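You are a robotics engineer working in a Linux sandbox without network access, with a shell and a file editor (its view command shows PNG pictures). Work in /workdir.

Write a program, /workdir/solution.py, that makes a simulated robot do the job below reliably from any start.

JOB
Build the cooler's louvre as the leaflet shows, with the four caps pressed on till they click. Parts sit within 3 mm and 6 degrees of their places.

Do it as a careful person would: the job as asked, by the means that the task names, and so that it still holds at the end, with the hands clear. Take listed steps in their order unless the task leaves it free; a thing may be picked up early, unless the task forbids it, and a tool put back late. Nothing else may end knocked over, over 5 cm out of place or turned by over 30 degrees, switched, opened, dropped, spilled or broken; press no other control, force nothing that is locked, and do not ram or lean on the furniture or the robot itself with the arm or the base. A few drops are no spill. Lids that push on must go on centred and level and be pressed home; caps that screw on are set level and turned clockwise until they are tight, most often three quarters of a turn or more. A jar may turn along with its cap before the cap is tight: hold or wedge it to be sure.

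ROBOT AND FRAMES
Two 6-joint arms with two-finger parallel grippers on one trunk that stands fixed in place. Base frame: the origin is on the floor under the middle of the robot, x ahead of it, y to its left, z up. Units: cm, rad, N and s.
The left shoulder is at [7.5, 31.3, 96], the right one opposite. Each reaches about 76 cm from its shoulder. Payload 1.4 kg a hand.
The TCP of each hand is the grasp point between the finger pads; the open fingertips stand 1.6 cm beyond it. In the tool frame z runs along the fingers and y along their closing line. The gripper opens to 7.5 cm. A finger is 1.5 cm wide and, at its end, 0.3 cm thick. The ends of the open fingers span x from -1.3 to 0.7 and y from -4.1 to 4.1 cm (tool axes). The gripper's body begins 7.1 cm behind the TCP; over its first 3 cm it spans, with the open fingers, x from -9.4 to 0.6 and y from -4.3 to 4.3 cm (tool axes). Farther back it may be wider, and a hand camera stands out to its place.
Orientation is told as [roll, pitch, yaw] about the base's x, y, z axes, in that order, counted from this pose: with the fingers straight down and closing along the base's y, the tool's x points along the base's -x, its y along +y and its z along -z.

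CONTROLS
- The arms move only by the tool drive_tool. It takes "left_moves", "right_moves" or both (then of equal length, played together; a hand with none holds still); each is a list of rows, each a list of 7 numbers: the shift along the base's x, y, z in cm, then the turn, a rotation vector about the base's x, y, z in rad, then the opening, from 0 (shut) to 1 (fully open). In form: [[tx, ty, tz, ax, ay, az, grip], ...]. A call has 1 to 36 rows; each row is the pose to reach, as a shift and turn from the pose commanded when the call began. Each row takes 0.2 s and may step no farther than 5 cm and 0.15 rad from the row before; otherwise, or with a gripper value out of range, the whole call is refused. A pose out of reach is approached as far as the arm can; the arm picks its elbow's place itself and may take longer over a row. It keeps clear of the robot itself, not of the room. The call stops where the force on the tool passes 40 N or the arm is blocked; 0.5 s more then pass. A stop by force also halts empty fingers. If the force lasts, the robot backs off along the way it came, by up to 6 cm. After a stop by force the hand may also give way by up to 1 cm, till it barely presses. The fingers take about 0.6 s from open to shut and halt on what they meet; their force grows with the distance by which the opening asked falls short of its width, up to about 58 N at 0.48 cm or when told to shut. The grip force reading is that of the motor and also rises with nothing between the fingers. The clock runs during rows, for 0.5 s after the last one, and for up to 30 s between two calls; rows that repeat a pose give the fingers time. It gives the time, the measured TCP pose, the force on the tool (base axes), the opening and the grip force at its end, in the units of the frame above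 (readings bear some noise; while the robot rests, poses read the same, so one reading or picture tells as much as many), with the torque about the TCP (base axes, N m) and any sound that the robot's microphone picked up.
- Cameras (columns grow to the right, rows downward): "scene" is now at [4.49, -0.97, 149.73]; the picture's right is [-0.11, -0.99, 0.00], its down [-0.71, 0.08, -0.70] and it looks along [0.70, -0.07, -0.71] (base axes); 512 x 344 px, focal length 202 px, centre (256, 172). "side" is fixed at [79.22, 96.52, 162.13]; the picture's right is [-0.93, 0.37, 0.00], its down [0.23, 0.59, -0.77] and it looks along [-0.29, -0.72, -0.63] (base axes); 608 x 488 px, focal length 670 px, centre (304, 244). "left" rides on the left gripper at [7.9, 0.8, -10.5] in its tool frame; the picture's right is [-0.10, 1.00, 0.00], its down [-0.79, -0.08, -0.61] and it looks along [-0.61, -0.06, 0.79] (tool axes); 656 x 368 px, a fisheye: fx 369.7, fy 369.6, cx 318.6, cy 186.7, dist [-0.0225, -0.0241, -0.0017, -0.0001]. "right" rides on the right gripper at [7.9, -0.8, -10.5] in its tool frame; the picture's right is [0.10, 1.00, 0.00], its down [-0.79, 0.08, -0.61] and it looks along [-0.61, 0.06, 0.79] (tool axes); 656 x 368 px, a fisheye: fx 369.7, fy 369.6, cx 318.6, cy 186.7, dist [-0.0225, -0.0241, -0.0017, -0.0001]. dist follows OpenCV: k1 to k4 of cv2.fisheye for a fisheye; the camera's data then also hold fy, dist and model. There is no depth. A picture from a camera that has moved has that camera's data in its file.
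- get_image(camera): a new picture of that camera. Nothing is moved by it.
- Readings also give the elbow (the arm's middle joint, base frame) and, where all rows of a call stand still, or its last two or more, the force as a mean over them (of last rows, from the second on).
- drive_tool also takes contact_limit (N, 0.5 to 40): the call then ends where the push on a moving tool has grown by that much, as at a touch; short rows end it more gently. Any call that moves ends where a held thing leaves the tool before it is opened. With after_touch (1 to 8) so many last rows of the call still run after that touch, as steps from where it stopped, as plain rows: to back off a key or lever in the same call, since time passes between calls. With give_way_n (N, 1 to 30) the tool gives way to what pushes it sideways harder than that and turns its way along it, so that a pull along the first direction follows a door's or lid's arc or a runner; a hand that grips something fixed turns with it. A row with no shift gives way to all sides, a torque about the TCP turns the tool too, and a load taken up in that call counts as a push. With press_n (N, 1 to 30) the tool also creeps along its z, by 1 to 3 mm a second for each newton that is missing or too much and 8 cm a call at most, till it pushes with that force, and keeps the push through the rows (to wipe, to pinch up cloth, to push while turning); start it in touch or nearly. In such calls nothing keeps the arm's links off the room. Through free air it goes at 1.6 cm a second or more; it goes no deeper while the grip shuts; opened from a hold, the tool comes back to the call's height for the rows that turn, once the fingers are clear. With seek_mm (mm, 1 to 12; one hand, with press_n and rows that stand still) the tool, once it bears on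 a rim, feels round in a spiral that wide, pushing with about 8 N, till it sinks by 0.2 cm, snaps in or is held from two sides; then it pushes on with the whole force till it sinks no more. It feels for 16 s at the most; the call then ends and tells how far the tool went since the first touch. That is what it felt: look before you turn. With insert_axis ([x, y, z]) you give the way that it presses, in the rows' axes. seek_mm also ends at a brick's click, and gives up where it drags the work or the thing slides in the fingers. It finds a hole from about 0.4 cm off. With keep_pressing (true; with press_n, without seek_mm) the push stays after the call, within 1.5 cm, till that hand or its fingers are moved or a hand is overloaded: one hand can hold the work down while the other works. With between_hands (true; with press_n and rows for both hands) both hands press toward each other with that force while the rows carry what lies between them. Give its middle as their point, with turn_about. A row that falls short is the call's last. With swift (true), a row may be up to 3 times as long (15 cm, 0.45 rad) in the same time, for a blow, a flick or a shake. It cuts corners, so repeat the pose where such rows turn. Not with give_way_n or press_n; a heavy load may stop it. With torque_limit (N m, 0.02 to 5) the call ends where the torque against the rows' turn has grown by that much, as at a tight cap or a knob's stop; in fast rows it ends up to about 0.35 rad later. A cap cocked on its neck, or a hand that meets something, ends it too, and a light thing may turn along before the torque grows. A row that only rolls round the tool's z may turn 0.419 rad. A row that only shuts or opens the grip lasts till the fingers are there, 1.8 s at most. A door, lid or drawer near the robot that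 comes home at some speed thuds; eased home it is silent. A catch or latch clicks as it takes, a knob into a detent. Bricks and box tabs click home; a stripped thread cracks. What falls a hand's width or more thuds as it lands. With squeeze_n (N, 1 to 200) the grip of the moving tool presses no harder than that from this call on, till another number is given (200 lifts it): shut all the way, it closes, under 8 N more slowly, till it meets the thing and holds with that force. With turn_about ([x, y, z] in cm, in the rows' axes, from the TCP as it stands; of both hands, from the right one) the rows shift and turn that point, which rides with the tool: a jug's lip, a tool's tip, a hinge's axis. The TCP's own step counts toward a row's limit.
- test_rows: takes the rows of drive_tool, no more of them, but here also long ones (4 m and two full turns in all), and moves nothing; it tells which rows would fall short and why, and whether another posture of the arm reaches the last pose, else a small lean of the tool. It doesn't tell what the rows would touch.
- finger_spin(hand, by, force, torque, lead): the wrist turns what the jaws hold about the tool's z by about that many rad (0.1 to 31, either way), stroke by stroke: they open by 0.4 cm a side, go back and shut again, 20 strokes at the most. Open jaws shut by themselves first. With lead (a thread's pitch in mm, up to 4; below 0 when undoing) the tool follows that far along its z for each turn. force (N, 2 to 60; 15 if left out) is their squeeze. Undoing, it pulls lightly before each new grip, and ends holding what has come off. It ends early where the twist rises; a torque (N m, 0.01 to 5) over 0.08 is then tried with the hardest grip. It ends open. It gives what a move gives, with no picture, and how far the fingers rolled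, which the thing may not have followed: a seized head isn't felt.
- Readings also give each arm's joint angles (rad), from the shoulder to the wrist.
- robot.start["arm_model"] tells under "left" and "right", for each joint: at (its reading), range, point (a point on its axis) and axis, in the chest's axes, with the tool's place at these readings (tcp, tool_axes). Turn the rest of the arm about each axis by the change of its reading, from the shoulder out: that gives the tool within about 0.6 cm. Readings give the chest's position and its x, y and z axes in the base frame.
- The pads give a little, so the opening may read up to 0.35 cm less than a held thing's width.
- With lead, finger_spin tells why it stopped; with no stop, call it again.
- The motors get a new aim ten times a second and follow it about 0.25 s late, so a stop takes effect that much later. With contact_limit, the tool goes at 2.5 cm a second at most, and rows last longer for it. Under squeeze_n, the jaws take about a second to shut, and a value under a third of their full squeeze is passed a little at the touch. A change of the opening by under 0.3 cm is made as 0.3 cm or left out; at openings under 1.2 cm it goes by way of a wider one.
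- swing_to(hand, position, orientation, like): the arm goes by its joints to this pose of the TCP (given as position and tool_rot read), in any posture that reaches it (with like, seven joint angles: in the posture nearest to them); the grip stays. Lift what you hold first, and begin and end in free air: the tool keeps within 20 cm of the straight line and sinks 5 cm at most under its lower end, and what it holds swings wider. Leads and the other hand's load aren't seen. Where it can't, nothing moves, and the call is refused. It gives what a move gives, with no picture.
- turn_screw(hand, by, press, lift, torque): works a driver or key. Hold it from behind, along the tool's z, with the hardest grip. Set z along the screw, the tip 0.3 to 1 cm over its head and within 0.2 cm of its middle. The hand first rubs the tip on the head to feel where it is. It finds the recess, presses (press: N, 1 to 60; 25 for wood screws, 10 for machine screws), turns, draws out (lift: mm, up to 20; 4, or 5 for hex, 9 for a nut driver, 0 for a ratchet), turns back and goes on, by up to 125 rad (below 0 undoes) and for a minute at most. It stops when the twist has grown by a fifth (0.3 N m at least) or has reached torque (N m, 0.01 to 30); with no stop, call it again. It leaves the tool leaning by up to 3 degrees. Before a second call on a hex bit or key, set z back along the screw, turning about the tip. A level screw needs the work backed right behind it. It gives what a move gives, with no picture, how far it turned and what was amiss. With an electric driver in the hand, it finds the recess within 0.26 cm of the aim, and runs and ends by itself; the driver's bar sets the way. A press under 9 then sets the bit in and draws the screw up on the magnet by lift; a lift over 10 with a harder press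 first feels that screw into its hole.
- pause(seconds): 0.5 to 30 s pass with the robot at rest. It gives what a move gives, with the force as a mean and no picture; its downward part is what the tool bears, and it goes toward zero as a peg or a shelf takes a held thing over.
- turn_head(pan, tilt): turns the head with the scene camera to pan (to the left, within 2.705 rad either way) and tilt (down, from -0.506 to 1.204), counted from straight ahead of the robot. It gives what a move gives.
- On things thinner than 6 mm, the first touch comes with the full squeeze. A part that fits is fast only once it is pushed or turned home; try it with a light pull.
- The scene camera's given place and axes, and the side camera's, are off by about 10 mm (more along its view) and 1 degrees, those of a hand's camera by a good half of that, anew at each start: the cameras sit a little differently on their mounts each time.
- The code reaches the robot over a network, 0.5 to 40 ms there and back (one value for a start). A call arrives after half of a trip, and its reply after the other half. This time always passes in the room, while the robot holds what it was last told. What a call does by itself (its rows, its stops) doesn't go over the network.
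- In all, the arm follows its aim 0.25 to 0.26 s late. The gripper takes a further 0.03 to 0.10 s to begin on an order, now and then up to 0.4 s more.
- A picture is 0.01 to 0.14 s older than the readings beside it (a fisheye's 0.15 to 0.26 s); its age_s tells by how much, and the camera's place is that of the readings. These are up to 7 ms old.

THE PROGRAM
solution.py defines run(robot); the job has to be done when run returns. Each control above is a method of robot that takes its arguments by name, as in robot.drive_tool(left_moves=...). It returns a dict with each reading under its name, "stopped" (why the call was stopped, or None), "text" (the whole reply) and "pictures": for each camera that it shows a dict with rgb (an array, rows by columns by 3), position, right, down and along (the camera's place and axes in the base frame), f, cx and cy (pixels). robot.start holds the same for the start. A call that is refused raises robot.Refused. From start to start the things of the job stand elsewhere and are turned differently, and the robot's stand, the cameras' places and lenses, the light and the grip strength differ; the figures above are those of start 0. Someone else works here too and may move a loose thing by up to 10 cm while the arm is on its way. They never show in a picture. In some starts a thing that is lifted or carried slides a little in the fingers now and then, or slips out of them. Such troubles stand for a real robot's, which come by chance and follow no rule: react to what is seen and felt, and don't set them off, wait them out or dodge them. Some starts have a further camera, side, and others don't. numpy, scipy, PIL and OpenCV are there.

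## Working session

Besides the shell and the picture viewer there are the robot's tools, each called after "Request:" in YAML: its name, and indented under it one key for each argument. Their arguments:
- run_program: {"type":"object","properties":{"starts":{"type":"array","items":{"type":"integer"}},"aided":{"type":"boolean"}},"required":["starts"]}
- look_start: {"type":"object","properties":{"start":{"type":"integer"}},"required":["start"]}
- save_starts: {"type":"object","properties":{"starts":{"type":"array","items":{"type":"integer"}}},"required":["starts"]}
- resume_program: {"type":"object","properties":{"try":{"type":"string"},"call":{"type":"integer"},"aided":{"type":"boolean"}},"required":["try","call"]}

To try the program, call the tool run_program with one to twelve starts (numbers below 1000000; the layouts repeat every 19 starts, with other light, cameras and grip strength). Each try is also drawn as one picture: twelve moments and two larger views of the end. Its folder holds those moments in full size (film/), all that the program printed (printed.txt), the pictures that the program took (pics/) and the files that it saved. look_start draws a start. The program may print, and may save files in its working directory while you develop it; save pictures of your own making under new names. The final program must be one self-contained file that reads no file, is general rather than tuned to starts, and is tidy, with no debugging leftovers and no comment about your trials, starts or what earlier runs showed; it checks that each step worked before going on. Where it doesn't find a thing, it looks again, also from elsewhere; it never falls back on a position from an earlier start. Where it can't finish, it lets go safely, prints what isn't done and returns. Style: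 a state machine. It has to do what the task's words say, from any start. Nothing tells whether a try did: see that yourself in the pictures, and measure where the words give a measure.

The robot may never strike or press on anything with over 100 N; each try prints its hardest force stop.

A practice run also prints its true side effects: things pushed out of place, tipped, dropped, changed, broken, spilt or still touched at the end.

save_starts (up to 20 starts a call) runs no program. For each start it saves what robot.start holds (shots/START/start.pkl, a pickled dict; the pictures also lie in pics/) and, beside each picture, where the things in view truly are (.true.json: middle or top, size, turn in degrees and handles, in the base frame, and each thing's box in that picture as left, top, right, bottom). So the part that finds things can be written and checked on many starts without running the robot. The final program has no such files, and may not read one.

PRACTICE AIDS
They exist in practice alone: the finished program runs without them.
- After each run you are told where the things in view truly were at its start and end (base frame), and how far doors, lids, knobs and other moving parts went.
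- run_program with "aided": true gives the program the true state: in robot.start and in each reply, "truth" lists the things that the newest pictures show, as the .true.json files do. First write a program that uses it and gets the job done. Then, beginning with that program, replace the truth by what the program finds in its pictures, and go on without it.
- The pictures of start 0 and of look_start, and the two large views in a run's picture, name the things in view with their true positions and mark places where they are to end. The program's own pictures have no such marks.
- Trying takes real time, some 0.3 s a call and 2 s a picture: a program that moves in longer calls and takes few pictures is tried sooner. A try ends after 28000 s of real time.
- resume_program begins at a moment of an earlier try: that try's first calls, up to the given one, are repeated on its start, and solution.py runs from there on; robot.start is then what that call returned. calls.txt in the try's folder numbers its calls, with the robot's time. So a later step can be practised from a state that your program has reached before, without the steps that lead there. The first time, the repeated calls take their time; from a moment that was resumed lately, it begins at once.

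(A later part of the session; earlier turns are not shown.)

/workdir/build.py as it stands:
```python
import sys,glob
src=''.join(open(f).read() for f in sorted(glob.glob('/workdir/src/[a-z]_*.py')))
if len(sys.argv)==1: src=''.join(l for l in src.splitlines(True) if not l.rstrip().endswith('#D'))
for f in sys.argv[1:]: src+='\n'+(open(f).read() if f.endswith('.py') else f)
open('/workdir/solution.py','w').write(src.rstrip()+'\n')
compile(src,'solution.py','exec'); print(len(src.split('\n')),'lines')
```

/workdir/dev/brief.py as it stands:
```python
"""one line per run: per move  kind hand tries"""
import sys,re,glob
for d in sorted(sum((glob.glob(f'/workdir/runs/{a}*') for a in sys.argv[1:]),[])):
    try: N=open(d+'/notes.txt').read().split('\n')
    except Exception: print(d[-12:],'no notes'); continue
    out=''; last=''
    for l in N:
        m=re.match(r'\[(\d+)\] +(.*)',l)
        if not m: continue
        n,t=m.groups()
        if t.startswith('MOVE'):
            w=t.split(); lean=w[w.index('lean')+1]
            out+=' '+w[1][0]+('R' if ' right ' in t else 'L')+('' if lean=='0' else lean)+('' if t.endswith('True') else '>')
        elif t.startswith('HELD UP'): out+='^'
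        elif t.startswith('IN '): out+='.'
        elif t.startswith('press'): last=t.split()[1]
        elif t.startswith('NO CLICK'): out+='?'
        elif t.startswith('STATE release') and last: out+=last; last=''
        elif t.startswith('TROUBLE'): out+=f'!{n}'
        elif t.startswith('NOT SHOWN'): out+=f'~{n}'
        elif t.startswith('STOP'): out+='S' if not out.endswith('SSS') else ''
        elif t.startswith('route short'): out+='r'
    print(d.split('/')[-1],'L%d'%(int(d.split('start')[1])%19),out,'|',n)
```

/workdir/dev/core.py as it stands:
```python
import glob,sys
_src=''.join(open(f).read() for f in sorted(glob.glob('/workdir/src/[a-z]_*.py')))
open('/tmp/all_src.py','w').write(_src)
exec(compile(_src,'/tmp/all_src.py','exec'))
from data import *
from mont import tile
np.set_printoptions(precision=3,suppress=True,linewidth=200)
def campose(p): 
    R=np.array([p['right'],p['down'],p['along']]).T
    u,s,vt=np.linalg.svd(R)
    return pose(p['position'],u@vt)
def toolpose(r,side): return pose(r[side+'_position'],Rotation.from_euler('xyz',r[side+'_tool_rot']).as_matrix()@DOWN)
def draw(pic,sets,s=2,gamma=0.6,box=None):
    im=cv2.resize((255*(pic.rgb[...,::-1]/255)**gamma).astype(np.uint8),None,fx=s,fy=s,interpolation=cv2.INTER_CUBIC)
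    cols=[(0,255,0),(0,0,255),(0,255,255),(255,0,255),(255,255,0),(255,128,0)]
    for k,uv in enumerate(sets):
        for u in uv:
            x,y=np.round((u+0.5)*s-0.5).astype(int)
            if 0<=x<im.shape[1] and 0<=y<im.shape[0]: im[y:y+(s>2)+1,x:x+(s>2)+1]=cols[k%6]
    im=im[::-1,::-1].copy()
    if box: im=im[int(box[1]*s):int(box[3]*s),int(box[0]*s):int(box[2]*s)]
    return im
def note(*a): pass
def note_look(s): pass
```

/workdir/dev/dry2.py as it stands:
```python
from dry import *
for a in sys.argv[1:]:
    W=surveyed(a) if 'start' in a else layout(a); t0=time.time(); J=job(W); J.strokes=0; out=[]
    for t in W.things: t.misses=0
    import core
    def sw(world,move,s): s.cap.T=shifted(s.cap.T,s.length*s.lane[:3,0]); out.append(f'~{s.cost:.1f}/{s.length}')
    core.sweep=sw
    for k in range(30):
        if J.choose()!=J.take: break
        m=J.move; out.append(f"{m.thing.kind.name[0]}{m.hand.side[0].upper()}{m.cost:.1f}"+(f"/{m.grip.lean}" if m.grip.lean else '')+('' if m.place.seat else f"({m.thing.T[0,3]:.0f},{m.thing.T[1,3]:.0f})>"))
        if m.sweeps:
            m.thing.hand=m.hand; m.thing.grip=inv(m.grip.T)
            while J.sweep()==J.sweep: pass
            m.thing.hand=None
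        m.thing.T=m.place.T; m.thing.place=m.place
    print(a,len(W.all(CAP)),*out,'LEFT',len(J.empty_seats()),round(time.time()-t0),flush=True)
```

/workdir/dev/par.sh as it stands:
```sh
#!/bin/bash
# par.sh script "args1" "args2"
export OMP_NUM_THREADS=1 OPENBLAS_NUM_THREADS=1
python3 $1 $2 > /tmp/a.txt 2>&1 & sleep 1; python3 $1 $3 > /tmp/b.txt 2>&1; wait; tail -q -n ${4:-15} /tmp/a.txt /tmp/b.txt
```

```bash
cd /workdir/dev; ls ../keep/L*.pkl | wc -l; ls ../keep/; timeout 575 ./par.sh dry2.py "0 1 2 3 4 5 6 7 9" "10 11 12 13 14 15 16 17 18"
```

```text
20
L0.pkl
L1.pkl
L10.pkl
L11.pkl
L12.pkl
L13.pkl
L14.pkl
L15.pkl
L16.pkl
L17.pkl
L17b.pkl
L18.pkl
L2.pkl
L3.pkl
L4.pkl
L5.pkl
L6.pkl
L7.pkl
L8.pkl
L9.pkl
sol_024.py
src_024
0 4 kR11.4/-35(61,-32)> ~8.6/7.5 vL1.4 vR0.3 vL1.5 vL1.2 vL1.0 vL0.8 vL0.6 vL0.6 vL0.6 lR1.5 kR5.3/35 kR2.0 cL1.5 cR1.1 cR1.2 cR1.5 LEFT 0 47
1 4 kR6.2(59,-23)> ~4.7/6.0 ~8.5/6.0 vL0.6 vL0.5 vL0.5 vL0.5 vL0.5 vL0.5 vL0.5 vL0.5 lL1.7 kR6.7/-35 kR3.0 cL0.9 cR1.5 cR1.2 cR1.5 LEFT 0 54
2 4 cR2.5(72,-20)> vL1.4 vR0.2 vL1.6 vL1.4 vL1.2 vL1.0 vL0.7 vL0.5 vL0.5 lR1.2 kR5.2/-35 kR1.8 cL1.4 cR1.0 cR1.8 cR1.9 LEFT 0 37
3 4 vL1.6 vR0.1 vL1.6 vR0.1 vL1.6 vR0.1 vL1.6 vR0.2 vL2.3 vL1.7 vL1.5 vL1.3 lR1.0 kR4.7/-35 kR1.4 cR1.4 cR0.6 cR0.8 cR0.6 LEFT 0 31
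4 4 cL3.1(65,-3)> vL0.7 vL0.5 vL0.5 vL0.5 vL0.5 vL0.5 vL0.5 vL0.5 lR1.8 kR5.5/-35 kR2.3 cL0.9 cL0.6 cR1.1 cR1.6 LEFT 0 48
5 4 vR0.5 vR0.5 vR0.6 vR0.6 vR0.9 vL2.0 vL2.1 vL2.2 lR1.3 kR4.6/35 kR4.9/35 cR0.7 cR0.6 cR0.9 cR2.0 LEFT 0 20
6 4 kR6.5(57,-38)> ~4.8/6.0 ~5.0/7.5 vL1.0 vR0.2 vL1.7 vL1.4 vL1.0 vL0.8 vL0.5 vL0.5 vL0.5 lR1.2 kR4.9/35 kR4.0 cL1.5 cR1.4 cR1.4 cR1.5 LEFT 0 43
7 4 kR5.9(46,-36)> ~5.2/7.5 ~8.4/7.5 vL1.6 vR0.3 vL1.6 vL1.4 vL1.1 vL0.9 vL0.8 vL0.7 vL0.5 lR1.4 kR4.9/35 kR2.0 cR1.1 cR4.9(64,-21)> cL1.4 cR1.2 cR1.5 LEFT 0 97
9 4 vL0.8 vL0.5 vL0.5 vL0.5 vL0.5 vL0.5 vL0.5 vL0.5 lR1.9 kR5.8/-35 kR2.2 cL1.2 cR1.4 cR1.1 cR1.1 LEFT 0 22
10 4 kR9.9/-35(60,-40)> ~6.5/7.5 cR2.6(70,-12)> vR2.1 vR1.5 vR1.9 vL1.6 vL1.4 vL1.2 vL1.0 vL0.9 lR1.2 kR4.8/-35 kR4.3/-35 cL1.6 cR0.9 cR1.1 cR0.6 LEFT 0 41
11 4 kR7.3(53,-34)> ~6.1/9.0 vL1.2 vR0.4 vL1.3 vL1.0 vL0.8 vL0.5 vL0.5 vL0.5 vL0.5 lR1.5 kR5.5/35 kR4.6/-35 cL1.0 cR1.1 cR1.3 cR1.6 LEFT 0 38
12 4 kR5.9(51,-36)> ~5.0/4.5 vL1.5 vL1.1 vL0.9 vL0.7 vL0.5 vL0.5 vL0.5 vL0.5 lR1.2 kR4.8/-35 kR1.9 cL1.8 cR1.1 cR0.9 cR1.2 LEFT 0 43
13 4 kR7.5(52,-26)> ~5.8/6.0 cL1.9(69,10)> vL1.2 vL0.9 vL0.7 vL0.5 vL0.5 vL0.5 vL0.5 vL0.5 lR1.7 kR5.7/-35 kR2.4 cL1.0 cL0.6 cR1.2 cR0.7 LEFT 0 51
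14 4 vL1.0 vL0.7 vL0.5 vL0.5 vL0.5 vL0.5 vL0.5 vL0.5 lL1.2 kR5.0/-35 kR1.9 cL0.9 cR1.1 cR0.9 cR1.5 LEFT 0 22
15 4 vL2.3 vL1.3 vL1.0 vL0.8 vL0.7 vL0.5 vL0.5 vL0.5 lR1.5 kR5.3/-35 kR2.1 cL1.2 cR1.1 cR1.2 cR1.4 LEFT 0 21
16 4 vL1.4 vR0.2 vL1.6 vL1.4 vL1.2 vL1.0 vL0.8 vL0.6 vL0.6 lR1.2 kR5.2/-35 kR1.6 cL1.5 cR1.2 cR1.4 cR1.6 LEFT 0 21
17 4 kR10.6/-35(60,-31)> ~6.7/19.5 ~5.1/6.0 vL1.4 vR0.3 vL1.6 vL1.4 vL1.0 vL0.8 vL0.6 vL0.5 vL0.5 lR1.6 kR5.4/-35 kR4.3/-35 cL1.4 cR1.6 cR1.8 cL1.6 LEFT 0 38
18 4 kR7.5(51,-44)> ~6.7/7.5 cR1.8(71,-13)> vR1.0 vR1.5 vR2.2 vL1.6 vR0.2 vL1.6 vL1.3 vL1.1 vL0.9 lR1.0 kR4.7/-35 kR1.2 cR1.5 cR0.7 cR0.9 cR1.0 LEFT 0 43
```

```bash
cd /workdir; python3 build.py dev/rec.py
```

```text
2381 lines
```

Request:
run_program:
  starts: [89,152,153,156,157,158,159,160]

```text
start 89: the program ran to its end; ended at 1814 s after 800 calls; force stops 0; side effects: none; picture: runs/027_start89/film.png
truly, at the start (base frame, cm): vane middle [55.3, 45.1, 76.3], turned -85.0 degrees; vane middle [55.6, 42.3, 76.3], turned -85.0 degrees; vane middle [55.9, 39.5, 76.3], turned -85.0 degrees; vane middle [56.1, 36.7, 76.3], turned -85.0 degrees; vane middle [56.4, 33.9, 76.3], turned -85.0 degrees; vane middle [56.7, 31.1, 76.3], turned -85.0 degrees; vane middle [57.0, 28.3, 76.3], turned -85.0 degrees; vane middle [57.2, 25.5, 76.3], turned -85.0 degrees; link bar middle [43.3, -38.6, 76.1], turned -78.0 degrees; keeper strip middle [52.2, -27.0, 75.7], turned -93.0 degrees; keeper strip middle [57.6, -27.2, 75.7], turned -93.0 degrees; press cap middle [38.6, -0.1, 74.8], turned -5.0 degrees; press cap middle [38.9, -8.3, 74.8], turned 101.0 degrees; press cap middle [60.9, -42.6, 74.8], turned -101.0 degrees; strip rest middle [54.9,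 -27.1, 74.6], turned -93.0 degrees; vane stand middle [56.3, 35.3, 74.7], turned -85.0 degrees
truly, at the end (base frame, cm): vane middle [54.9, 11.9, 77.0], turned -88.0 degrees; vane middle [55.1, 6.3, 77.0], turned -88.0 degrees; vane middle [55.2, 0.7, 77.0], turned -88.0 degrees; vane middle [55.4, -4.9, 77.0], turned -88.0 degrees; vane middle [55.3, -2.1, 77.0], turned -88.0 degrees; vane middle [55.1, 3.5, 77.0], turned -88.0 degrees; vane middle [55.0, 9.1, 77.0], turned -88.0 degrees; vane middle [54.8, 14.7, 77.0], turned -88.0 degrees; link bar middle [55.2, 5.0, 78.4], turned -88.0 degrees; keeper strip middle [62.5, 5.2, 79.1], turned -88.0 degrees; keeper strip middle [47.5, 4.7, 79.1], turned -88.0 degrees; press cap middle [63.0, -7.0, 80.4], turned -39.0 degrees; press cap middle [62.1, 17.3, 80.4], turned 30.0 degrees; press cap middle [47.2, 16.8, 80.4], turned 139.0 degrees; press cap middle [48.0, -7.6, 80.4], turned -78.0 degrees; vane stand middle [56.3, 35.3, 74.7], turned -84.0 degrees
The louvre is built.

start 152: the program ran to its end; ended at 1126 s after 552 calls; force stops 0; side effects: none; picture: runs/027_start152/film.png
truly, at the start (base frame, cm): vane middle [46.5, 36.9, 76.0], turned -62.0 degrees; vane middle [47.8, 34.4, 76.0], turned -62.0 degrees; vane middle [49.1, 31.9, 76.0], turned -62.0 degrees; vane middle [50.4, 29.5, 76.0], turned -62.0 degrees; vane middle [51.7, 27.0, 76.0], turned -62.0 degrees; vane middle [53.0, 24.5, 76.0], turned -62.0 degrees; vane middle [54.3, 22.0, 76.0], turned -62.0 degrees; vane middle [55.6, 19.6, 76.0], turned -62.0 degrees; link bar middle [40.4, -37.5, 75.8], turned 104.0 degrees; keeper strip middle [53.1, -31.7, 75.4], turned -98.0 degrees; keeper strip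 middle [58.5, -32.5, 75.4], turned -98.0 degrees; press cap middle [71.9, -31.8, 74.5], turned -5.0 degrees; press cap middle [44.6, -13.8, 74.5], turned -159.0 degrees; press cap middle [67.7, -20.5, 74.5], turned 95.0 degrees; press cap middle [64.1, -18.9, 74.5], turned 177.0 degrees; strip rest middle [55.8, -32.1, 74.3], turned -98.0 degrees
truly, at the end (base frame, cm): vane middle [55.9, -11.9, 76.8], turned -92.0 degrees; vane middle [56.0, -9.1, 76.8], turned -92.0 degrees; vane middle [56.1, -6.3, 76.8], turned -92.0 degrees; vane middle [56.2, -3.5, 76.8], turned -92.0 degrees; vane middle [56.3, -0.7, 76.8], turned -92.0 degrees; vane middle [56.4, 2.1, 76.8], turned -92.0 degrees; vane middle [56.5, 4.9, 76.8], turned -92.0 degrees; vane middle [56.6, 7.7, 76.8], turned -92.0 degrees; link bar middle [56.3, -2.0, 78.2], turned 88.0 degrees; keeper strip middle [48.6, -1.9, 78.8], turned -92.0 degrees; keeper strip middle [63.6, -2.4, 78.8], turned -92.0 degrees; press cap middle [48.3, -14.0, 80.1], turned 6.0 degrees; press cap middle [64.2, 9.8, 80.1], turned -168.0 degrees; press cap middle [63.3, -14.6, 80.1], turned 96.0 degrees; press cap middle [49.2, 10.3, 80.1], turned -143.0 degrees; vane stand middle [50.7, 28.8, 74.4], turned -62.0 degrees
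The louvre is built.

start 153: the program ran to its end; ended at 1097 s after 559 calls; force stops 0; side effects: none; picture: runs/027_start153/film.png
truly, at the start (base frame, cm): vane middle [45.8, 55.8, 76.9], turned -88.0 degrees; vane middle [45.9, 53.0, 76.9], turned -88.0 degrees; vane middle [46.0, 50.2, 76.9], turned -88.0 degrees; vane middle [46.1, 47.4, 76.9], turned -88.0 degrees; vane middle [46.2, 44.6, 76.9], turned -88.0 degrees; vane middle [46.3, 41.9, 76.9], turned -88.0 degrees; vane middle [46.4, 39.1, 76.9], turned -88.0 degrees; vane middle [46.5, 36.3, 76.9], turned -88.0 degrees; link bar middle [44.0, -16.2, 76.7], turned -107.0 degrees; keeper strip middle [56.6, -23.9, 76.3], turned -76.0 degrees; keeper strip middle [61.9, -22.6, 76.3], turned -76.0 degrees; press cap middle [37.3, -19.5, 75.4], turned -93.0 degrees; press cap middle [74.3, -11.1, 75.4], turned -155.0 degrees; press cap middle [69.4, -29.4, 75.4], turned -170.0 degrees; vane stand middle [46.1, 46.0, 75.4], turned -88.0 degrees; strip rest middle [59.3, -23.2, 75.2], turned -76.0 degrees
truly, at the end (base frame, cm): vane middle [51.5, 21.2, 77.7], turned -85.0 degrees; vane middle [51.7, 18.4, 77.7], turned -85.0 degrees; vane middle [52.0, 15.6, 77.7], turned -85.0 degrees; vane middle [52.2, 12.8, 77.7], turned -85.0 degrees; vane middle [52.5, 10.0, 77.7], turned -85.0 degrees; vane middle [52.7, 7.2, 77.7], turned -85.0 degrees; vane middle [53.0, 4.4, 77.7], turned -85.0 degrees; vane middle [53.2, 1.6, 77.7], turned -85.0 degrees; link bar middle [52.4, 11.4, 79.1], turned -85.0 degrees; keeper strip middle [45.0, 10.7, 79.7], turned 95.0 degrees; keeper strip middle [59.8, 12.0, 79.7], turned -86.0 degrees; press cap middle [58.9, 24.2, 81.0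], turned -40.0 degrees; press cap middle [43.9, 22.9, 81.0], turned -133.0 degrees; press cap middle [60.8, -0.2, 81.0], turned -146.0 degrees; press cap middle [45.9, -1.4, 81.0], turned 63.0 degrees; vane stand middle [46.2, 45.1, 75.4], turned -87.0 degrees
The louvre is built.

start 156: the program ran to its end; ended at 1121 s after 520 calls; force stops 0; side effects: none; picture: runs/027_start156/film.png
truly, at the start (base frame, cm): vane middle [54.0, 42.9, 76.4], turned -96.0 degrees; vane middle [53.7, 40.1, 76.4], turned -96.0 degrees; vane middle [53.4, 37.3, 76.4], turned -96.0 degrees; vane middle [53.1, 34.5, 76.4], turned -96.0 degrees; vane middle [52.8, 31.8, 76.4], turned -96.0 degrees; vane middle [52.5, 29.0, 76.4], turned -96.0 degrees; vane middle [52.2, 26.2, 76.4], turned -96.0 degrees; vane middle [51.9, 23.4, 76.4], turned -96.0 degrees; link bar middle [38.7, -22.0, 76.2], turned 67.0 degrees; keeper strip middle [47.8, -30.6, 75.8], turned -86.0 degrees; keeper strip middle [53.2, -30.1, 75.8], turned -86.0 degrees; press cap middle [66.8, 0.2, 74.9], turned 141.0 degrees; press cap middle [54.7, -13.1, 74.9], turned 155.0 degrees; press cap middle [37.7, -8.9, 74.9], turned 115.0 degrees; press cap middle [62.6, -30.5, 74.9], turned 71.0 degrees; strip rest middle [50.5, -30.4, 74.7], turned -86.0 degrees
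truly, at the end (base frame, cm): vane middle [54.1, 13.7, 77.2], turned -92.0 degrees; vane middle [53.9, 10.9, 77.2], turned -92.0 degrees; vane middle [53.8, 8.1, 77.2], turned -93.0 degrees; vane middle [53.7, 5.3, 77.2], turned -93.0 degrees; vane middle [53.5, 2.5, 77.2], turned -93.0 degrees; vane middle [53.4, -0.3, 77.2], turned -93.0 degrees; vane middle [53.3, -3.1, 77.2], turned -93.0 degrees; vane middle [53.2, -5.9, 77.2], turned -93.0 degrees; link bar middle [53.7, 3.9, 78.6], turned 87.0 degrees; keeper strip middle [46.1, 4.3, 79.2], turned 87.0 degrees; keeper strip middle [61.0, 3.6, 79.2], turned -93.0 degrees; press cap middle [46.7, 16.4, 80.5], turned 147.0 degrees; press cap middle [45.6, -7.9, 80.5], turned 88.0 degrees; press cap middle [61.6, 15.7, 80.5], turned 159.0 degrees; press cap middle [60.5, -8.6, 80.5], turned 89.0 degrees; vane stand middle [52.9, 32.8, 74.9], turned -95.0 degrees
The louvre is built.

start 157: the program ran to its end; ended at 1273 s after 545 calls; force stops 0; side effects: none; picture: runs/027_start157/film.png
truly, at the start (base frame, cm): vane middle [27.6, 31.3, 75.4], turned -47.0 degrees; vane middle [29.5, 29.2, 75.4], turned -47.0 degrees; vane middle [31.5, 27.2, 75.4], turned -47.0 degrees; vane middle [33.4, 25.2, 75.4], turned -47.0 degrees; vane middle [35.3, 23.1, 75.4], turned -47.0 degrees; vane middle [37.2, 21.1, 75.4], turned -47.0 degrees; vane middle [39.2, 19.1, 75.4], turned -47.0 degrees; vane middle [41.1, 17.0, 75.4], turned -47.0 degrees; link bar middle [58.7, -39.9, 75.2], turned -47.0 degrees; keeper strip middle [64.9, -30.6, 74.8], turned -47.0 degrees; keeper strip middle [68.8, -27.0, 74.8], turned -47.0 degrees; press cap middle [60.2, -47.8, 73.9], turned 130.0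 degrees; press cap middle [53.2, -40.4, 73.9], turned 78.0 degrees; press cap middle [39.9, -27.1, 73.9], turned -2.0 degrees; vane stand middle [34.4, 24.2, 73.8], turned -47.0 degrees; louvre frame middle [46.1, -6.2, 76.7], turned -51.0 degrees
truly, at the end (base frame, cm): vane middle [34.9, 0.9, 76.5], turned -49.0 degrees; vane middle [36.8, -1.2, 76.2], turned -48.0 degrees; vane middle [38.6, -3.4, 76.2], turned -48.0 degrees; vane middle [40.5, -5.4, 76.2], turned -48.0 degrees; vane middle [42.3, -7.5, 76.4], turned -49.0 degrees; vane middle [44.2, -9.6, 76.4], turned -49.0 degrees; vane middle [46.0, -11.7, 76.2], turned -48.0 degrees; vane middle [47.9, -13.8, 76.2], turned -48.0 degrees; link bar middle [41.4, -6.4, 77.9], turned -48.0 degrees; keeper strip middle [47.1, -1.5, 78.2], turned -49.0 degrees; keeper strip middle [69.0, -26.9, 74.8], turned -47.0 degrees; press cap middle [60.2, -47.8, 73.9], turned 130.0 degrees; press cap middle [50.1, 15.6, 73.9], turned -93.0 degrees; press cap middle [53.2, -40.4, 73.9], turned 78.0 degrees; press cap middle [39.9, -27.1, 73.9], turned -2.0 degrees; vane stand middle [34.4, 24.1, 73.8], turned -46.0 degrees
A step failed: the keeper strip does not sit in its seat.
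A step failed: the keeper strip is not where it was put.
A step failed: the fingers missed the keeper strip.
A step failed: the fingers missed the keeper strip.
A step failed: the keeper strip is not where it was.
No keeper strip that a hand can bring to its seat was found.
Not done: 2 x keeper strip, 4 x cap

start 158: the program ran to its end; ended at 1207 s after 619 calls; force stops 0; side effects: none; picture: runs/027_start158/film.png
truly, at the start (base frame, cm): vane middle [54.4, 38.4, 76.0], turned -89.0 degrees; vane middle [54.5, 35.6, 76.0], turned -89.0 degrees; vane middle [54.5, 32.8, 76.0], turned -89.0 degrees; vane middle [54.6, 30.0, 76.0], turned -89.0 degrees; vane middle [54.6, 27.2, 76.0], turned -89.0 degrees; vane middle [54.7, 24.4, 76.0], turned -89.0 degrees; vane middle [54.7, 21.6, 76.0], turned -89.0 degrees; vane middle [54.8, 18.8, 76.0], turned -89.0 degrees; link bar middle [43.3, -45.7, 75.8], turned -96.0 degrees; keeper strip middle [56.5, -38.1, 75.4], turned -74.0 degrees; keeper strip middle [61.7, -36.6, 75.4], turned -74.0 degrees; press cap middle [78.2, -32.8, 74.5], turned -69.0 degrees; press cap middle [45.0, -24.0, 74.5], turned 11.0 degrees; press cap middle [68.2, -52.6, 74.5], turned 122.0 degrees; strip rest middle [59.1, -37.4, 74.3], turned -74.0 degrees; vane stand middle [54.6, 28.6, 74.5], turned -89.0 degrees
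truly, at the end (base frame, cm): vane middle [55.8, -2.2, 76.8], turned -87.0 degrees; vane middle [55.9, -5.1, 76.8], turned -87.0 degrees; vane middle [56.4, -13.4, 76.8], turned -87.0 degrees; vane middle [56.2, -10.6, 76.8], turned -87.0 degrees; vane middle [56.1, -7.8, 76.8], turned -87.0 degrees; vane middle [55.7, 0.5, 76.8], turned -87.0 degrees; vane middle [55.5, 3.3, 76.8], turned -87.0 degrees; vane middle [55.4, 6.1, 76.8], turned -87.0 degrees; link bar middle [55.9, -3.6, 78.2], turned -87.0 degrees; keeper strip middle [63.3, -3.2, 78.8], turned -87.0 degrees; keeper strip middle [48.4, -4.0, 78.8], turned 93.0 degrees; press cap middle [64.0, -15.4, 80.1], turned 131.0 degrees; press cap middle [47.8, 8.2, 80.1], turned -7.0 degrees; press cap middle [62.8, 9.0, 80.1], turned 47.0 degrees; press cap middle [49.1, -16.2, 80.1], turned 154.0 degrees; vane stand middle [54.6, 26.5, 74.5], turned -87.0 degrees
The louvre is built.

start 159: the program ran to its end; ended at 1311 s after 640 calls; force stops 0; side effects: none; picture: runs/027_start159/film.png
truly, at the start (base frame, cm): vane middle [56.8, 39.5, 77.3], turned -98.0 degrees; vane middle [56.4, 36.7, 77.3], turned -98.0 degrees; vane middle [56.0, 34.0, 77.3], turned -98.0 degrees; vane middle [55.6, 31.2, 77.3], turned -98.0 degrees; vane middle [55.2, 28.4, 77.3], turned -98.0 degrees; vane middle [54.8, 25.6, 77.3], turned -98.0 degrees; vane middle [54.4, 22.9, 77.3], turned -98.0 degrees; vane middle [54.0, 20.1, 77.3], turned -98.0 degrees; link bar middle [41.2, -32.6, 77.1], turned -97.0 degrees; keeper strip middle [49.8, -36.6, 76.7], turned -71.0 degrees; keeper strip middle [54.9, -34.8, 76.7], turned -71.0 degrees; press cap middle [68.9, -35.5, 75.8], turned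 -121.0 degrees; press cap middle [61.3, -51.8, 75.8], turned 52.0 degrees; press cap middle [78.4, -43.4, 75.8], turned -166.0 degrees; strip rest middle [52.3, -35.7, 75.6], turned -71.0 degrees; vane stand middle [55.4, 29.8, 75.7], turned -98.0 degrees
truly, at the end (base frame, cm): vane middle [57.6, 7.0, 78.0], turned -92.0 degrees; vane middle [57.5, 4.2, 78.0], turned -92.0 degrees; vane middle [57.4, 1.4, 78.0], turned -92.0 degrees; vane middle [57.3, -1.4, 78.0], turned -92.0 degrees; vane middle [57.3, -4.1, 78.0], turned -92.0 degrees; vane middle [57.1, -9.7, 78.0], turned -92.0 degrees; vane middle [57.0, -12.5, 78.0], turned -92.0 degrees; vane middle [57.2, -6.9, 78.0], turned -92.0 degrees; link bar middle [57.4, -2.7, 79.4], turned -92.0 degrees; keeper strip middle [64.8, -2.9, 80.1], turned -92.0 degrees; keeper strip middle [49.8, -2.6, 80.1], turned 88.0 degrees; press cap middle [49.5, -14.7, 81.4], turned -105.0 degrees; press cap middle [65.2, 9.2, 81.4], turned -135.0 degrees; press cap middle [50.2, 9.7, 81.4], turned 122.0 degrees; press cap middle [64.5, -15.2, 81.4], turned -141.0 degrees; strip rest middle [52.3, -35.7, 75.6], turned -71.0 degrees
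The louvre is built.

start 160: the program ran to its end; ended at 1068 s after 515 calls; force stops 0; side effects: none; picture: runs/027_start160/film.png
truly, at the start (base frame, cm): vane middle [58.2, 46.3, 77.1], turned -104.0 degrees; vane middle [57.6, 43.6, 77.1], turned -104.0 degrees; vane middle [56.9, 40.9, 77.1], turned -104.0 degrees; vane middle [56.2, 38.1, 77.1], turned -104.0 degrees; vane middle [55.5, 35.4, 77.1], turned -104.0 degrees; vane middle [54.8, 32.7, 77.1], turned -104.0 degrees; vane middle [54.2, 30.0, 77.1], turned -104.0 degrees; vane middle [53.5, 27.3, 77.1], turned -104.0 degrees; link bar middle [44.8, -27.0, 76.9], turned 116.0 degrees; keeper strip middle [52.6, -23.7, 76.5], turned -82.0 degrees; keeper strip middle [57.9, -23.0, 76.5], turned -82.0 degrees; press cap middle [68.1, -27.1, 75.6], turned -3.0 degrees; press cap middle [40.7, -14.1, 75.6], turned -78.0 degrees; press cap middle [72.5, -19.5, 75.6], turned -79.0 degrees; press cap middle [65.8, -12.3, 75.6], turned -35.0 degrees; strip rest middle [55.2, -23.4, 75.4], turned -82.0 degrees
truly, at the end (base frame, cm): vane middle [51.6, 16.0, 77.9], turned -84.0 degrees; vane middle [51.9, 13.2, 77.9], turned -84.0 degrees; vane middle [52.2, 10.4, 77.9], turned -84.0 degrees; vane middle [52.4, 7.6, 77.9], turned -84.0 degrees; vane middle [52.7, 4.9, 77.9], turned -84.0 degrees; vane middle [53.0, 2.1, 77.9], turned -84.0 degrees; vane middle [53.3, -0.7, 77.9], turned -84.0 degrees; vane middle [53.6, -3.5, 77.9], turned -84.0 degrees; link bar middle [52.7, 6.2, 79.3], turned 96.0 degrees; keeper strip middle [45.1, 5.4, 79.9], turned -84.0 degrees; keeper strip middle [60.1, 7.1, 79.9], turned -84.0 degrees; press cap middle [43.9, 17.6, 81.3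], turned 46.0 degrees; press cap middle [58.8, 19.2, 81.3], turned -34.0 degrees; press cap middle [46.5, -6.6, 81.3], turned -60.0 degrees; press cap middle [61.4, -5.1, 81.3], turned -36.0 degrees; vane stand middle [55.7, 36.5, 75.6], turned -103.0 degrees
The louvre is built.
```

```bash
cd /workdir/dev; python3 brief.py 027; grep -n -A70 "MOVE link" ../runs/027_start157/notes.txt | cut -d- -f2- | cut -c1-190
```

```text
027_start152 L0  kR-35>. vL. vR. vL. vL. vL. vL. vL. vL. vL. lR. kR35. kR. cL.15 cR.15 cR.15 cR.25 | 552
027_start153 L1  kR>. vL. vL. vL. vL. vL. vL. vL. vL. lL. kR-35^. kR. cL.20 cR.25 cR.20 cR.5 | 559
027_start156 L4  cL>. vL. vL. vL. vL. vL. vL. vL. vL. lR. kR-35. kR. cL..20 cL.25 cR.20 cR.15 | 520
027_start157 L5  vR. vR. vR. vR. vR. vL. vL. vL. lR. cR>. kR35.!353 kL..!465 kR-35!497 kR35!518 kR>!525 | 545
027_start158 L6  kR>. vL. vR. vL.. vL. vL. vL. vL. vL. vL. lR. kR35. kR.. cL..25 cR.20 cR.20 cR.20 | 619
027_start159 L7  kR>. vL. vR. vL. vL. vL. vL. vL. vL. vL. lR. kR35. kR. cR.20 cR>. cL.15 cR.25 cR.25 | 640
027_start160 L8  vL. vL.. vL. vL^. vL. vL. vL. vL. lR. kR-35. kR. cL.20 cR.20 cR.20 cR.20 | 515
027_start89 L13  kR>. cL>. vL. vL. vL.. vL^. vL. vL^. vL. vL. lR. kR-35^^^^. kR. cL.20 cL.20 cR.20 cR.25 | 800
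39.72] [45.24 -5.62] True
[259] STATE take
[261]   look r:F0.73/606 L0.77/989 t0.79/482 c0.95 x [-0.33  0.32 -0.34 -0.05  0.15 -0.07]
[261] take right link bar [ 0.15 -0.1  -2.78 -0.   -0.   -0.  ]
[263] home 2 [0.02 0.02 0.13]
[264]   look r:F0.77/513 L0.84/927 t0.78/494 c0.90 x [ 0.18  0.06  0.28 -0.05 -0.03 -0.03]
[264] take right link bar [ 0.04  0.02  0.17  0.    0.   -0.  ]
[265] down [ 0.08 -0.01  0.06  0.   -0.   -0.  ] [-1.3  0.6  0.5]
[266] shut 1.93 26.20 [-0.03 -0.    0.15  0.01 -0.   -0.  ]
[267] STATE carry
[272]   look r:F0.77/475 L0.77/1030 t0.79/468 l:F0.78/700 L0.60/886 t0.78/425 c0.85 x [ 0.    0.14 -0.06  0.25  0.3  -0.18 -0.02  0.    0.01]
[272] STATE set_in
[276] home 4 [0.04 0.05 0.04]
[278]   look r:F0.80/648 L0.76/1012 t0.87/369 l:F0.76/700 L0.60/932 t0.79/309 c0.39 x [-0.04  0.    0.04  0.04  0.07 -0.04  0.02  0.01 -0.01]
[278] line link bar [ 0.03  0.01 -0.02  0.    0.    0.  ] [-0.3 -0.3  0.4]
[279] lower 0.13 [-0.02 -0.    0.07  0.    0.    0.  ] [-1.9 -1.2  0.5]
[280] lower 0.00 [-0.01 -0.09 -0.09 -0.    0.    0.  ] [-0.2 -0.8  0.3]
[282]   look r:F0.83/669 L0.57/1100 t0.88/297 l:F0.77/700 L0.55/866 t0.81/211 c0.23 x [-0.01 -0.    0.02  0.04 -0.    0.01 -0.05 -0.02  0.02]
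[282] IN [-0.07 -0.09 -0.08 -0.01 -0.    0.  ] [-0.2 -0.8  0.3]
[282] STATE release
[286]   look r:F0.76/662 L0.86/1107 t0.86/325 l:F0.76/700 L0.59/977 t0.83/279 c0.32 x [-0.02 -0.    0.03 -0.02  0.05 -0.01 -0.05 -0.04 -0.08]
[286] LEFT link bar [-0.05 -0.04 -0.08  0.01 -0.    0.  ]
[286] STATE choose
[286] MOVE cap right 2.96 lean 0 tilt 54.00 [ 73.73 -25.02] [50. 16.] False
[286] STATE take
[290]   look r:F0.00/0 L0.00/0 t0.79/99 l:F0.24/84 L0.26/9 t0.45/95 c0.47 x [-0.02  0.09  0.21 -0.15 -0.47  0.41  0.1  -0.29  0.03]
[292]   look r:F0.00/0 L0.00/0 t0.72/95 c0.95 x [-0.06 -0.07 -0.11  0.1   0.13 -0.01]
[292] take right cap [ 0.04  0.31 -2.68  0.01  0.01 -0.  ]
[294] home 2 [0.02 0.05 0.08]
[294] take right cap [-0.02  0.05 -0.08  0.    0.   -0.  ]
[295] down [ 0.05 -0.08 -0.14  0.   -0.   -0.  ] [-1.  -0.4 -0.3]
[296] shut 1.48 27.30 [-0.17 -0.04 -0.27  0.    0.01 -0.  ]
[297] STATE carry
[303]   look r:F0.70/98 L0.72/17 t0.67/57 l:F0.79/318 L0.58/180 t0.86/37 c1.00 x [ 0.24  0.13  0.19  0.03  0.12 -0.13 -0.04  0.02  0.09]
[303] STATE set_in
[304] home 1 [0.04 0.05 0.07]
[306]   look r:F0.00/0 L0.00/0 t0.54/61 l:F0.85/256 L0.54/248 t0.87/35 c1.00 x [ 0.01 -0.08 -0.   -0.1   0.01  0.05  0.    0.01 -0.01]
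[306] line cap [-0.02 -0.01 -0.09 -0.01 -0.    0.  ] [ 0.1 -0.6  1. ]
[307] lower 0.61 [-0.06 -0.03  0.41 -0.01  0.01  0.  ] [-1.1 -1.7  0.7]
[308] lower 0.00 [-0.08 -0.02 -0.02 -0.01  0.    0.  ] [-0.7 -0.4  1.4]
[310]   look r:F0.00/0 L0.00/0 t0.67/65 l:F0.85/238 L0.61/159 t0.76/35 c0.98 x [ 0.05  0.04  0.02 -0.02  0.03  0.05 -0.01 -0.    0.02]
[310] IN [-0.1   0.02 -0.21 -0.01 -0.    0.  ] [-0.7 -0.4  1.4]
[310] STATE release
[314]   look r:F0.71/100 L0.44/15 t0.78/99 l:F0.82/272 L0.59/176 t0.75/96 c0.90 x [-0.02  0.1  -0.13  0.03  0.21 -0.09 -0.01  0.19 -0.09]
[314] LEFT cap [-0.01  0.19 -0.09 -0.01  0.01 -0.  ]
[314] STATE choose
[314] MOVE keeper strip right 4.56 lean 35 tilt 8.18 [ 63.62 -30.47] [51.16 -1.01] True
[314] STATE take
[316]   look r:F0.00/0 L0.00/0 t0.97/484 c1.00 x [ 0.09  0.06 -0.07  0.18 -0.03 -0.01]
[316] take right keeper strip [ 1.16  0.73 -2.49  0.01  0.    0.  ]
[317] home 1 [0.   0.   0.06]
[318]   look r:F0.00/0 L0.00/0 t0.97/501 c1.00 x [ 0.03  0.01 -0.01  0.05 -0.   -0.  ]
[318] take right keeper strip [ 0.05 -0.06 -0.07  0.01 -0.   -0.  ]
[319] down [ 0.11  0.16 -0.2   0.01  0.   -0.  ] [-2.1 -0.5  1.1]
[320] shut 1.62 26.90 [-0.19  0.06 -0.2   0.01  0.01 -0.01]
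[321] STATE carry
[325]   look r:F0.82/247 L0.40/1030 t0.97/328 l:F0.68/700 L0.71/976 t0.89/686 c0.75 x [ 0.34  0.09  0.01  0.08  0.26  0.04  0.03  0.14 -0.15]
[325] STATE set_in
[327] home 2 [0.02 0.02 0.08]
[329]   look r:F0.79/202 L0.36/955 t0.95/344 l:F0.67/700 L0.72/958 t0.49/688 c0.85 x [ 0.02  0.02  0.01  0.03  0.07  0.06 -0.01  0.1  -0.1 ]
[329] line keeper strip [-0.03  0.12 -0.16  0.01  0.01  0.01] [0.2 0.1 0. ]
[331] home 2 [0.04 0.03 0.11]
[333]   look r:F0.83/207 L0.35/942 t0.95/341 l:F0.70/700 L0.72/965 t0.53/686 c0.76 x [ 0.02 -0.02 -0.04  0.04 -0.05 -0.06 -0.04 -0.04  0.04]
[333] line keeper strip [-0.09 -0.08 -0.04 -0.   -0.   -0.01] [ 1.1 -0.5  0.5]
[339] home 6 [0.05 0.06 0.18]
[341]   look r:F0.78/206 L0.37/953 t0.95/340 l:F0.68/700 L0.72/963 t0.44/687 c0.83 x [-0.   -0.    0.   -0.03  0.03  0.04  0.03  0.05 -0.05]
[341] line keeper strip [ 0.05  0.   -0.23  0.    0.    0.01] [-0.6  0.6 -0.2]
[343] home 2 [0.01 0.03 0.1 ]
[345]   look r:F0.79/209 L0.39/948 t0.94/343 l:F0.68/700 L0.72/966 t0.48/688 c0.82 x [ 0.01  0.02  0.03 -0.    0.01  0.03 -0.01 -0.    0.  ]
[345] line keeper strip [-0.03  0.05  0.08  0.01 -0.    0.  ] [ 0.3 -0.4 -0.6]
[346] lower 0.43 [-0.02  0.06  0.54  0.   -0.   -0.  ] [-1.1  0.   0.1]
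```

```bash
cd /workdir/dev; awk '/^\[346\]/{f=1} f' ../runs/027_start157/notes.txt | head -24 | cut -c1-190; cat t36.py zoom.py
```

```text
[346] lower 0.43 [-0.02  0.06  0.54  0.   -0.   -0.  ] [-1.1  0.   0.1]
[347] lower 0.00 [-0.01  0.13 -0.03  0.   -0.01  0.  ] [ 0.1  0.1 -0.7]
[349]   look r:F0.77/129 L0.44/828 t0.94/345 l:F0.69/700 L0.80/929 t0.45/687 c0.84 x [-0.01 -0.03  0.06 -0.   -0.05 -0.23 -0.13 -0.01  0.01]
[349] IN [-0.12  0.12  1.11 -0.    0.    0.01] [ 0.1  0.1 -0.7]
[349] STATE release
[353]   look r:F0.81/221 L0.45/1001 t0.92/234 l:F0.75/700 L0.67/1177 t0.36/673 c0.90 x [ 0.19 -0.04 -0.06 -0.04  0.02  0.16 -0.05  0.11 -0.2 ]
[353] LEFT keeper strip [-0.05  0.11 -0.2   0.02  0.02  0.01]
[353] TROUBLE the keeper strip does not sit in its seat
[353] STATE back_off
[354] STATE choose
[354] MOVE keeper strip left 2.23 lean 0 tilt 30.00 [51.21 -0.9 ] [51.16 -1.01] True
[354] STATE take
[358]   look l:F0.71/243 L0.63/1086 t0.94/331 r:F0.75/416 L0.77/1195 t0.93/609 c1.00 x [ 0.22 -0.13 -0.07 -0.16 -0.32 -0.08  0.01 -0.11  0.22]
[361]   look l:F0.86/392 L0.70/1140 t0.95/465 c1.00 x [ 0.09 -0.21 -0.03  0.02  0.03  0.02]
[361] take left keeper strip [ 0.17  0.17 -2.75 -0.   -0.    0.  ]
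[363] home 2 [0.   0.   0.05]
[364]   look l:F0.87/325 L0.73/1207 t0.94/519 c0.91 x [-0.    0.07 -0.04  0.22 -0.03  0.  ]
[364] take left keeper strip [ 0.07 -0.24 -0.09  0.    0.   -0.  ]
[365] down [ 0.04 -0.13 -0.    0.    0.   -0.  ] [0.3 0.1 0.9]
[366] shut 1.35 32.30 [ 0.03 -0.15  0.18  0.   -0.   -0.  ]
[367] STATE carry
[371]   look l:F0.67/343 L0.35/1191 t0.65/295 r:F0.43/649 L0.56/1303 t0.87/637 c0.83 x [ 0.74  0.22  1.73  0.65 -0.27  1.33  0.17 -0.11 -0.19]
[371] STATE set_in
[379] home 8 [0.91 0.78 1.06]
from core import *
import glob
ims=[]
for a in sys.argv[1:]:
    r,n=a.split(':'); L=calls(f'/workdir/runs/{r}'); n=int(n)
    while L[n][0]!='get_image': n+=1
    p=list(L[n][2]['pictures'].values())[0]; ims.append((255*(p['rgb'][::-1,::-1,::-1]/255)**.7).astype(np.uint8).copy())
tile(ims,'/tmp/m.png',2)
from off import *
def zoom(seen,pts,half=22,s=7):
    ims=[]
    for v in seen.views:
        for P in pts:
            c=v.picture.project(apply(inv(seen.tool(v)@v.hand.mount),P))
            if not v.picture.inside(c,0): continue
            x0,y0=np.round(c).astype(int)-half
            raw=cv2.copyMakeBorder((255*(v.picture.rgb[...,::-1]/255)**.7).astype(np.uint8),99,99,99,99,0)[y0+99:y0+99+2*half,x0+99:x0+99+2*half]
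            a=cv2.resize(raw,None,fx=s,fy=s,interpolation=cv2.INTER_CUBIC); b=a.copy()
            for x in seen.fit.sights:
                if x.used and x.picture is v.picture:
                    for u in x.pixels(x.outline(seen.fit.sights,5000)[0]):
                        i,j=np.round((u-[x0,y0]+.5)*s-.5).astype(int)
                        if 0<=i<len(a) and 0<=j<len(a): b[j:j+2,i:i+2]=(0,255,0) if x.key[1] is seen.world.frame else (0,0,255)
            ims.append(np.vstack([a[::-1,::-1],b[::-1,::-1]]))
    return ims
if __name__=='__main__':
    ims=[]
    for n in sys.argv[2:]:
        W,V,loose=snapshot(sys.argv[1],int(n)); t=list(loose)[0]; seen=Observation(W,V,loose); T=seen.pose(t)
        print(n,step_of(inv(W.frame.T)@T))
        pts={STRIP:[(-12.2,0,0),(12.2,0,0)],VANE:[(0,-6.6,1),(0,6.6,1)],LINK_BAR:[(-9.8,0,0),(9.8,0,0)],CAP:[(0,0,0)]}[t.kind]
        ims+=zoom(seen,apply(T,pts))
    tile(ims,'/tmp/m.png',4)
```

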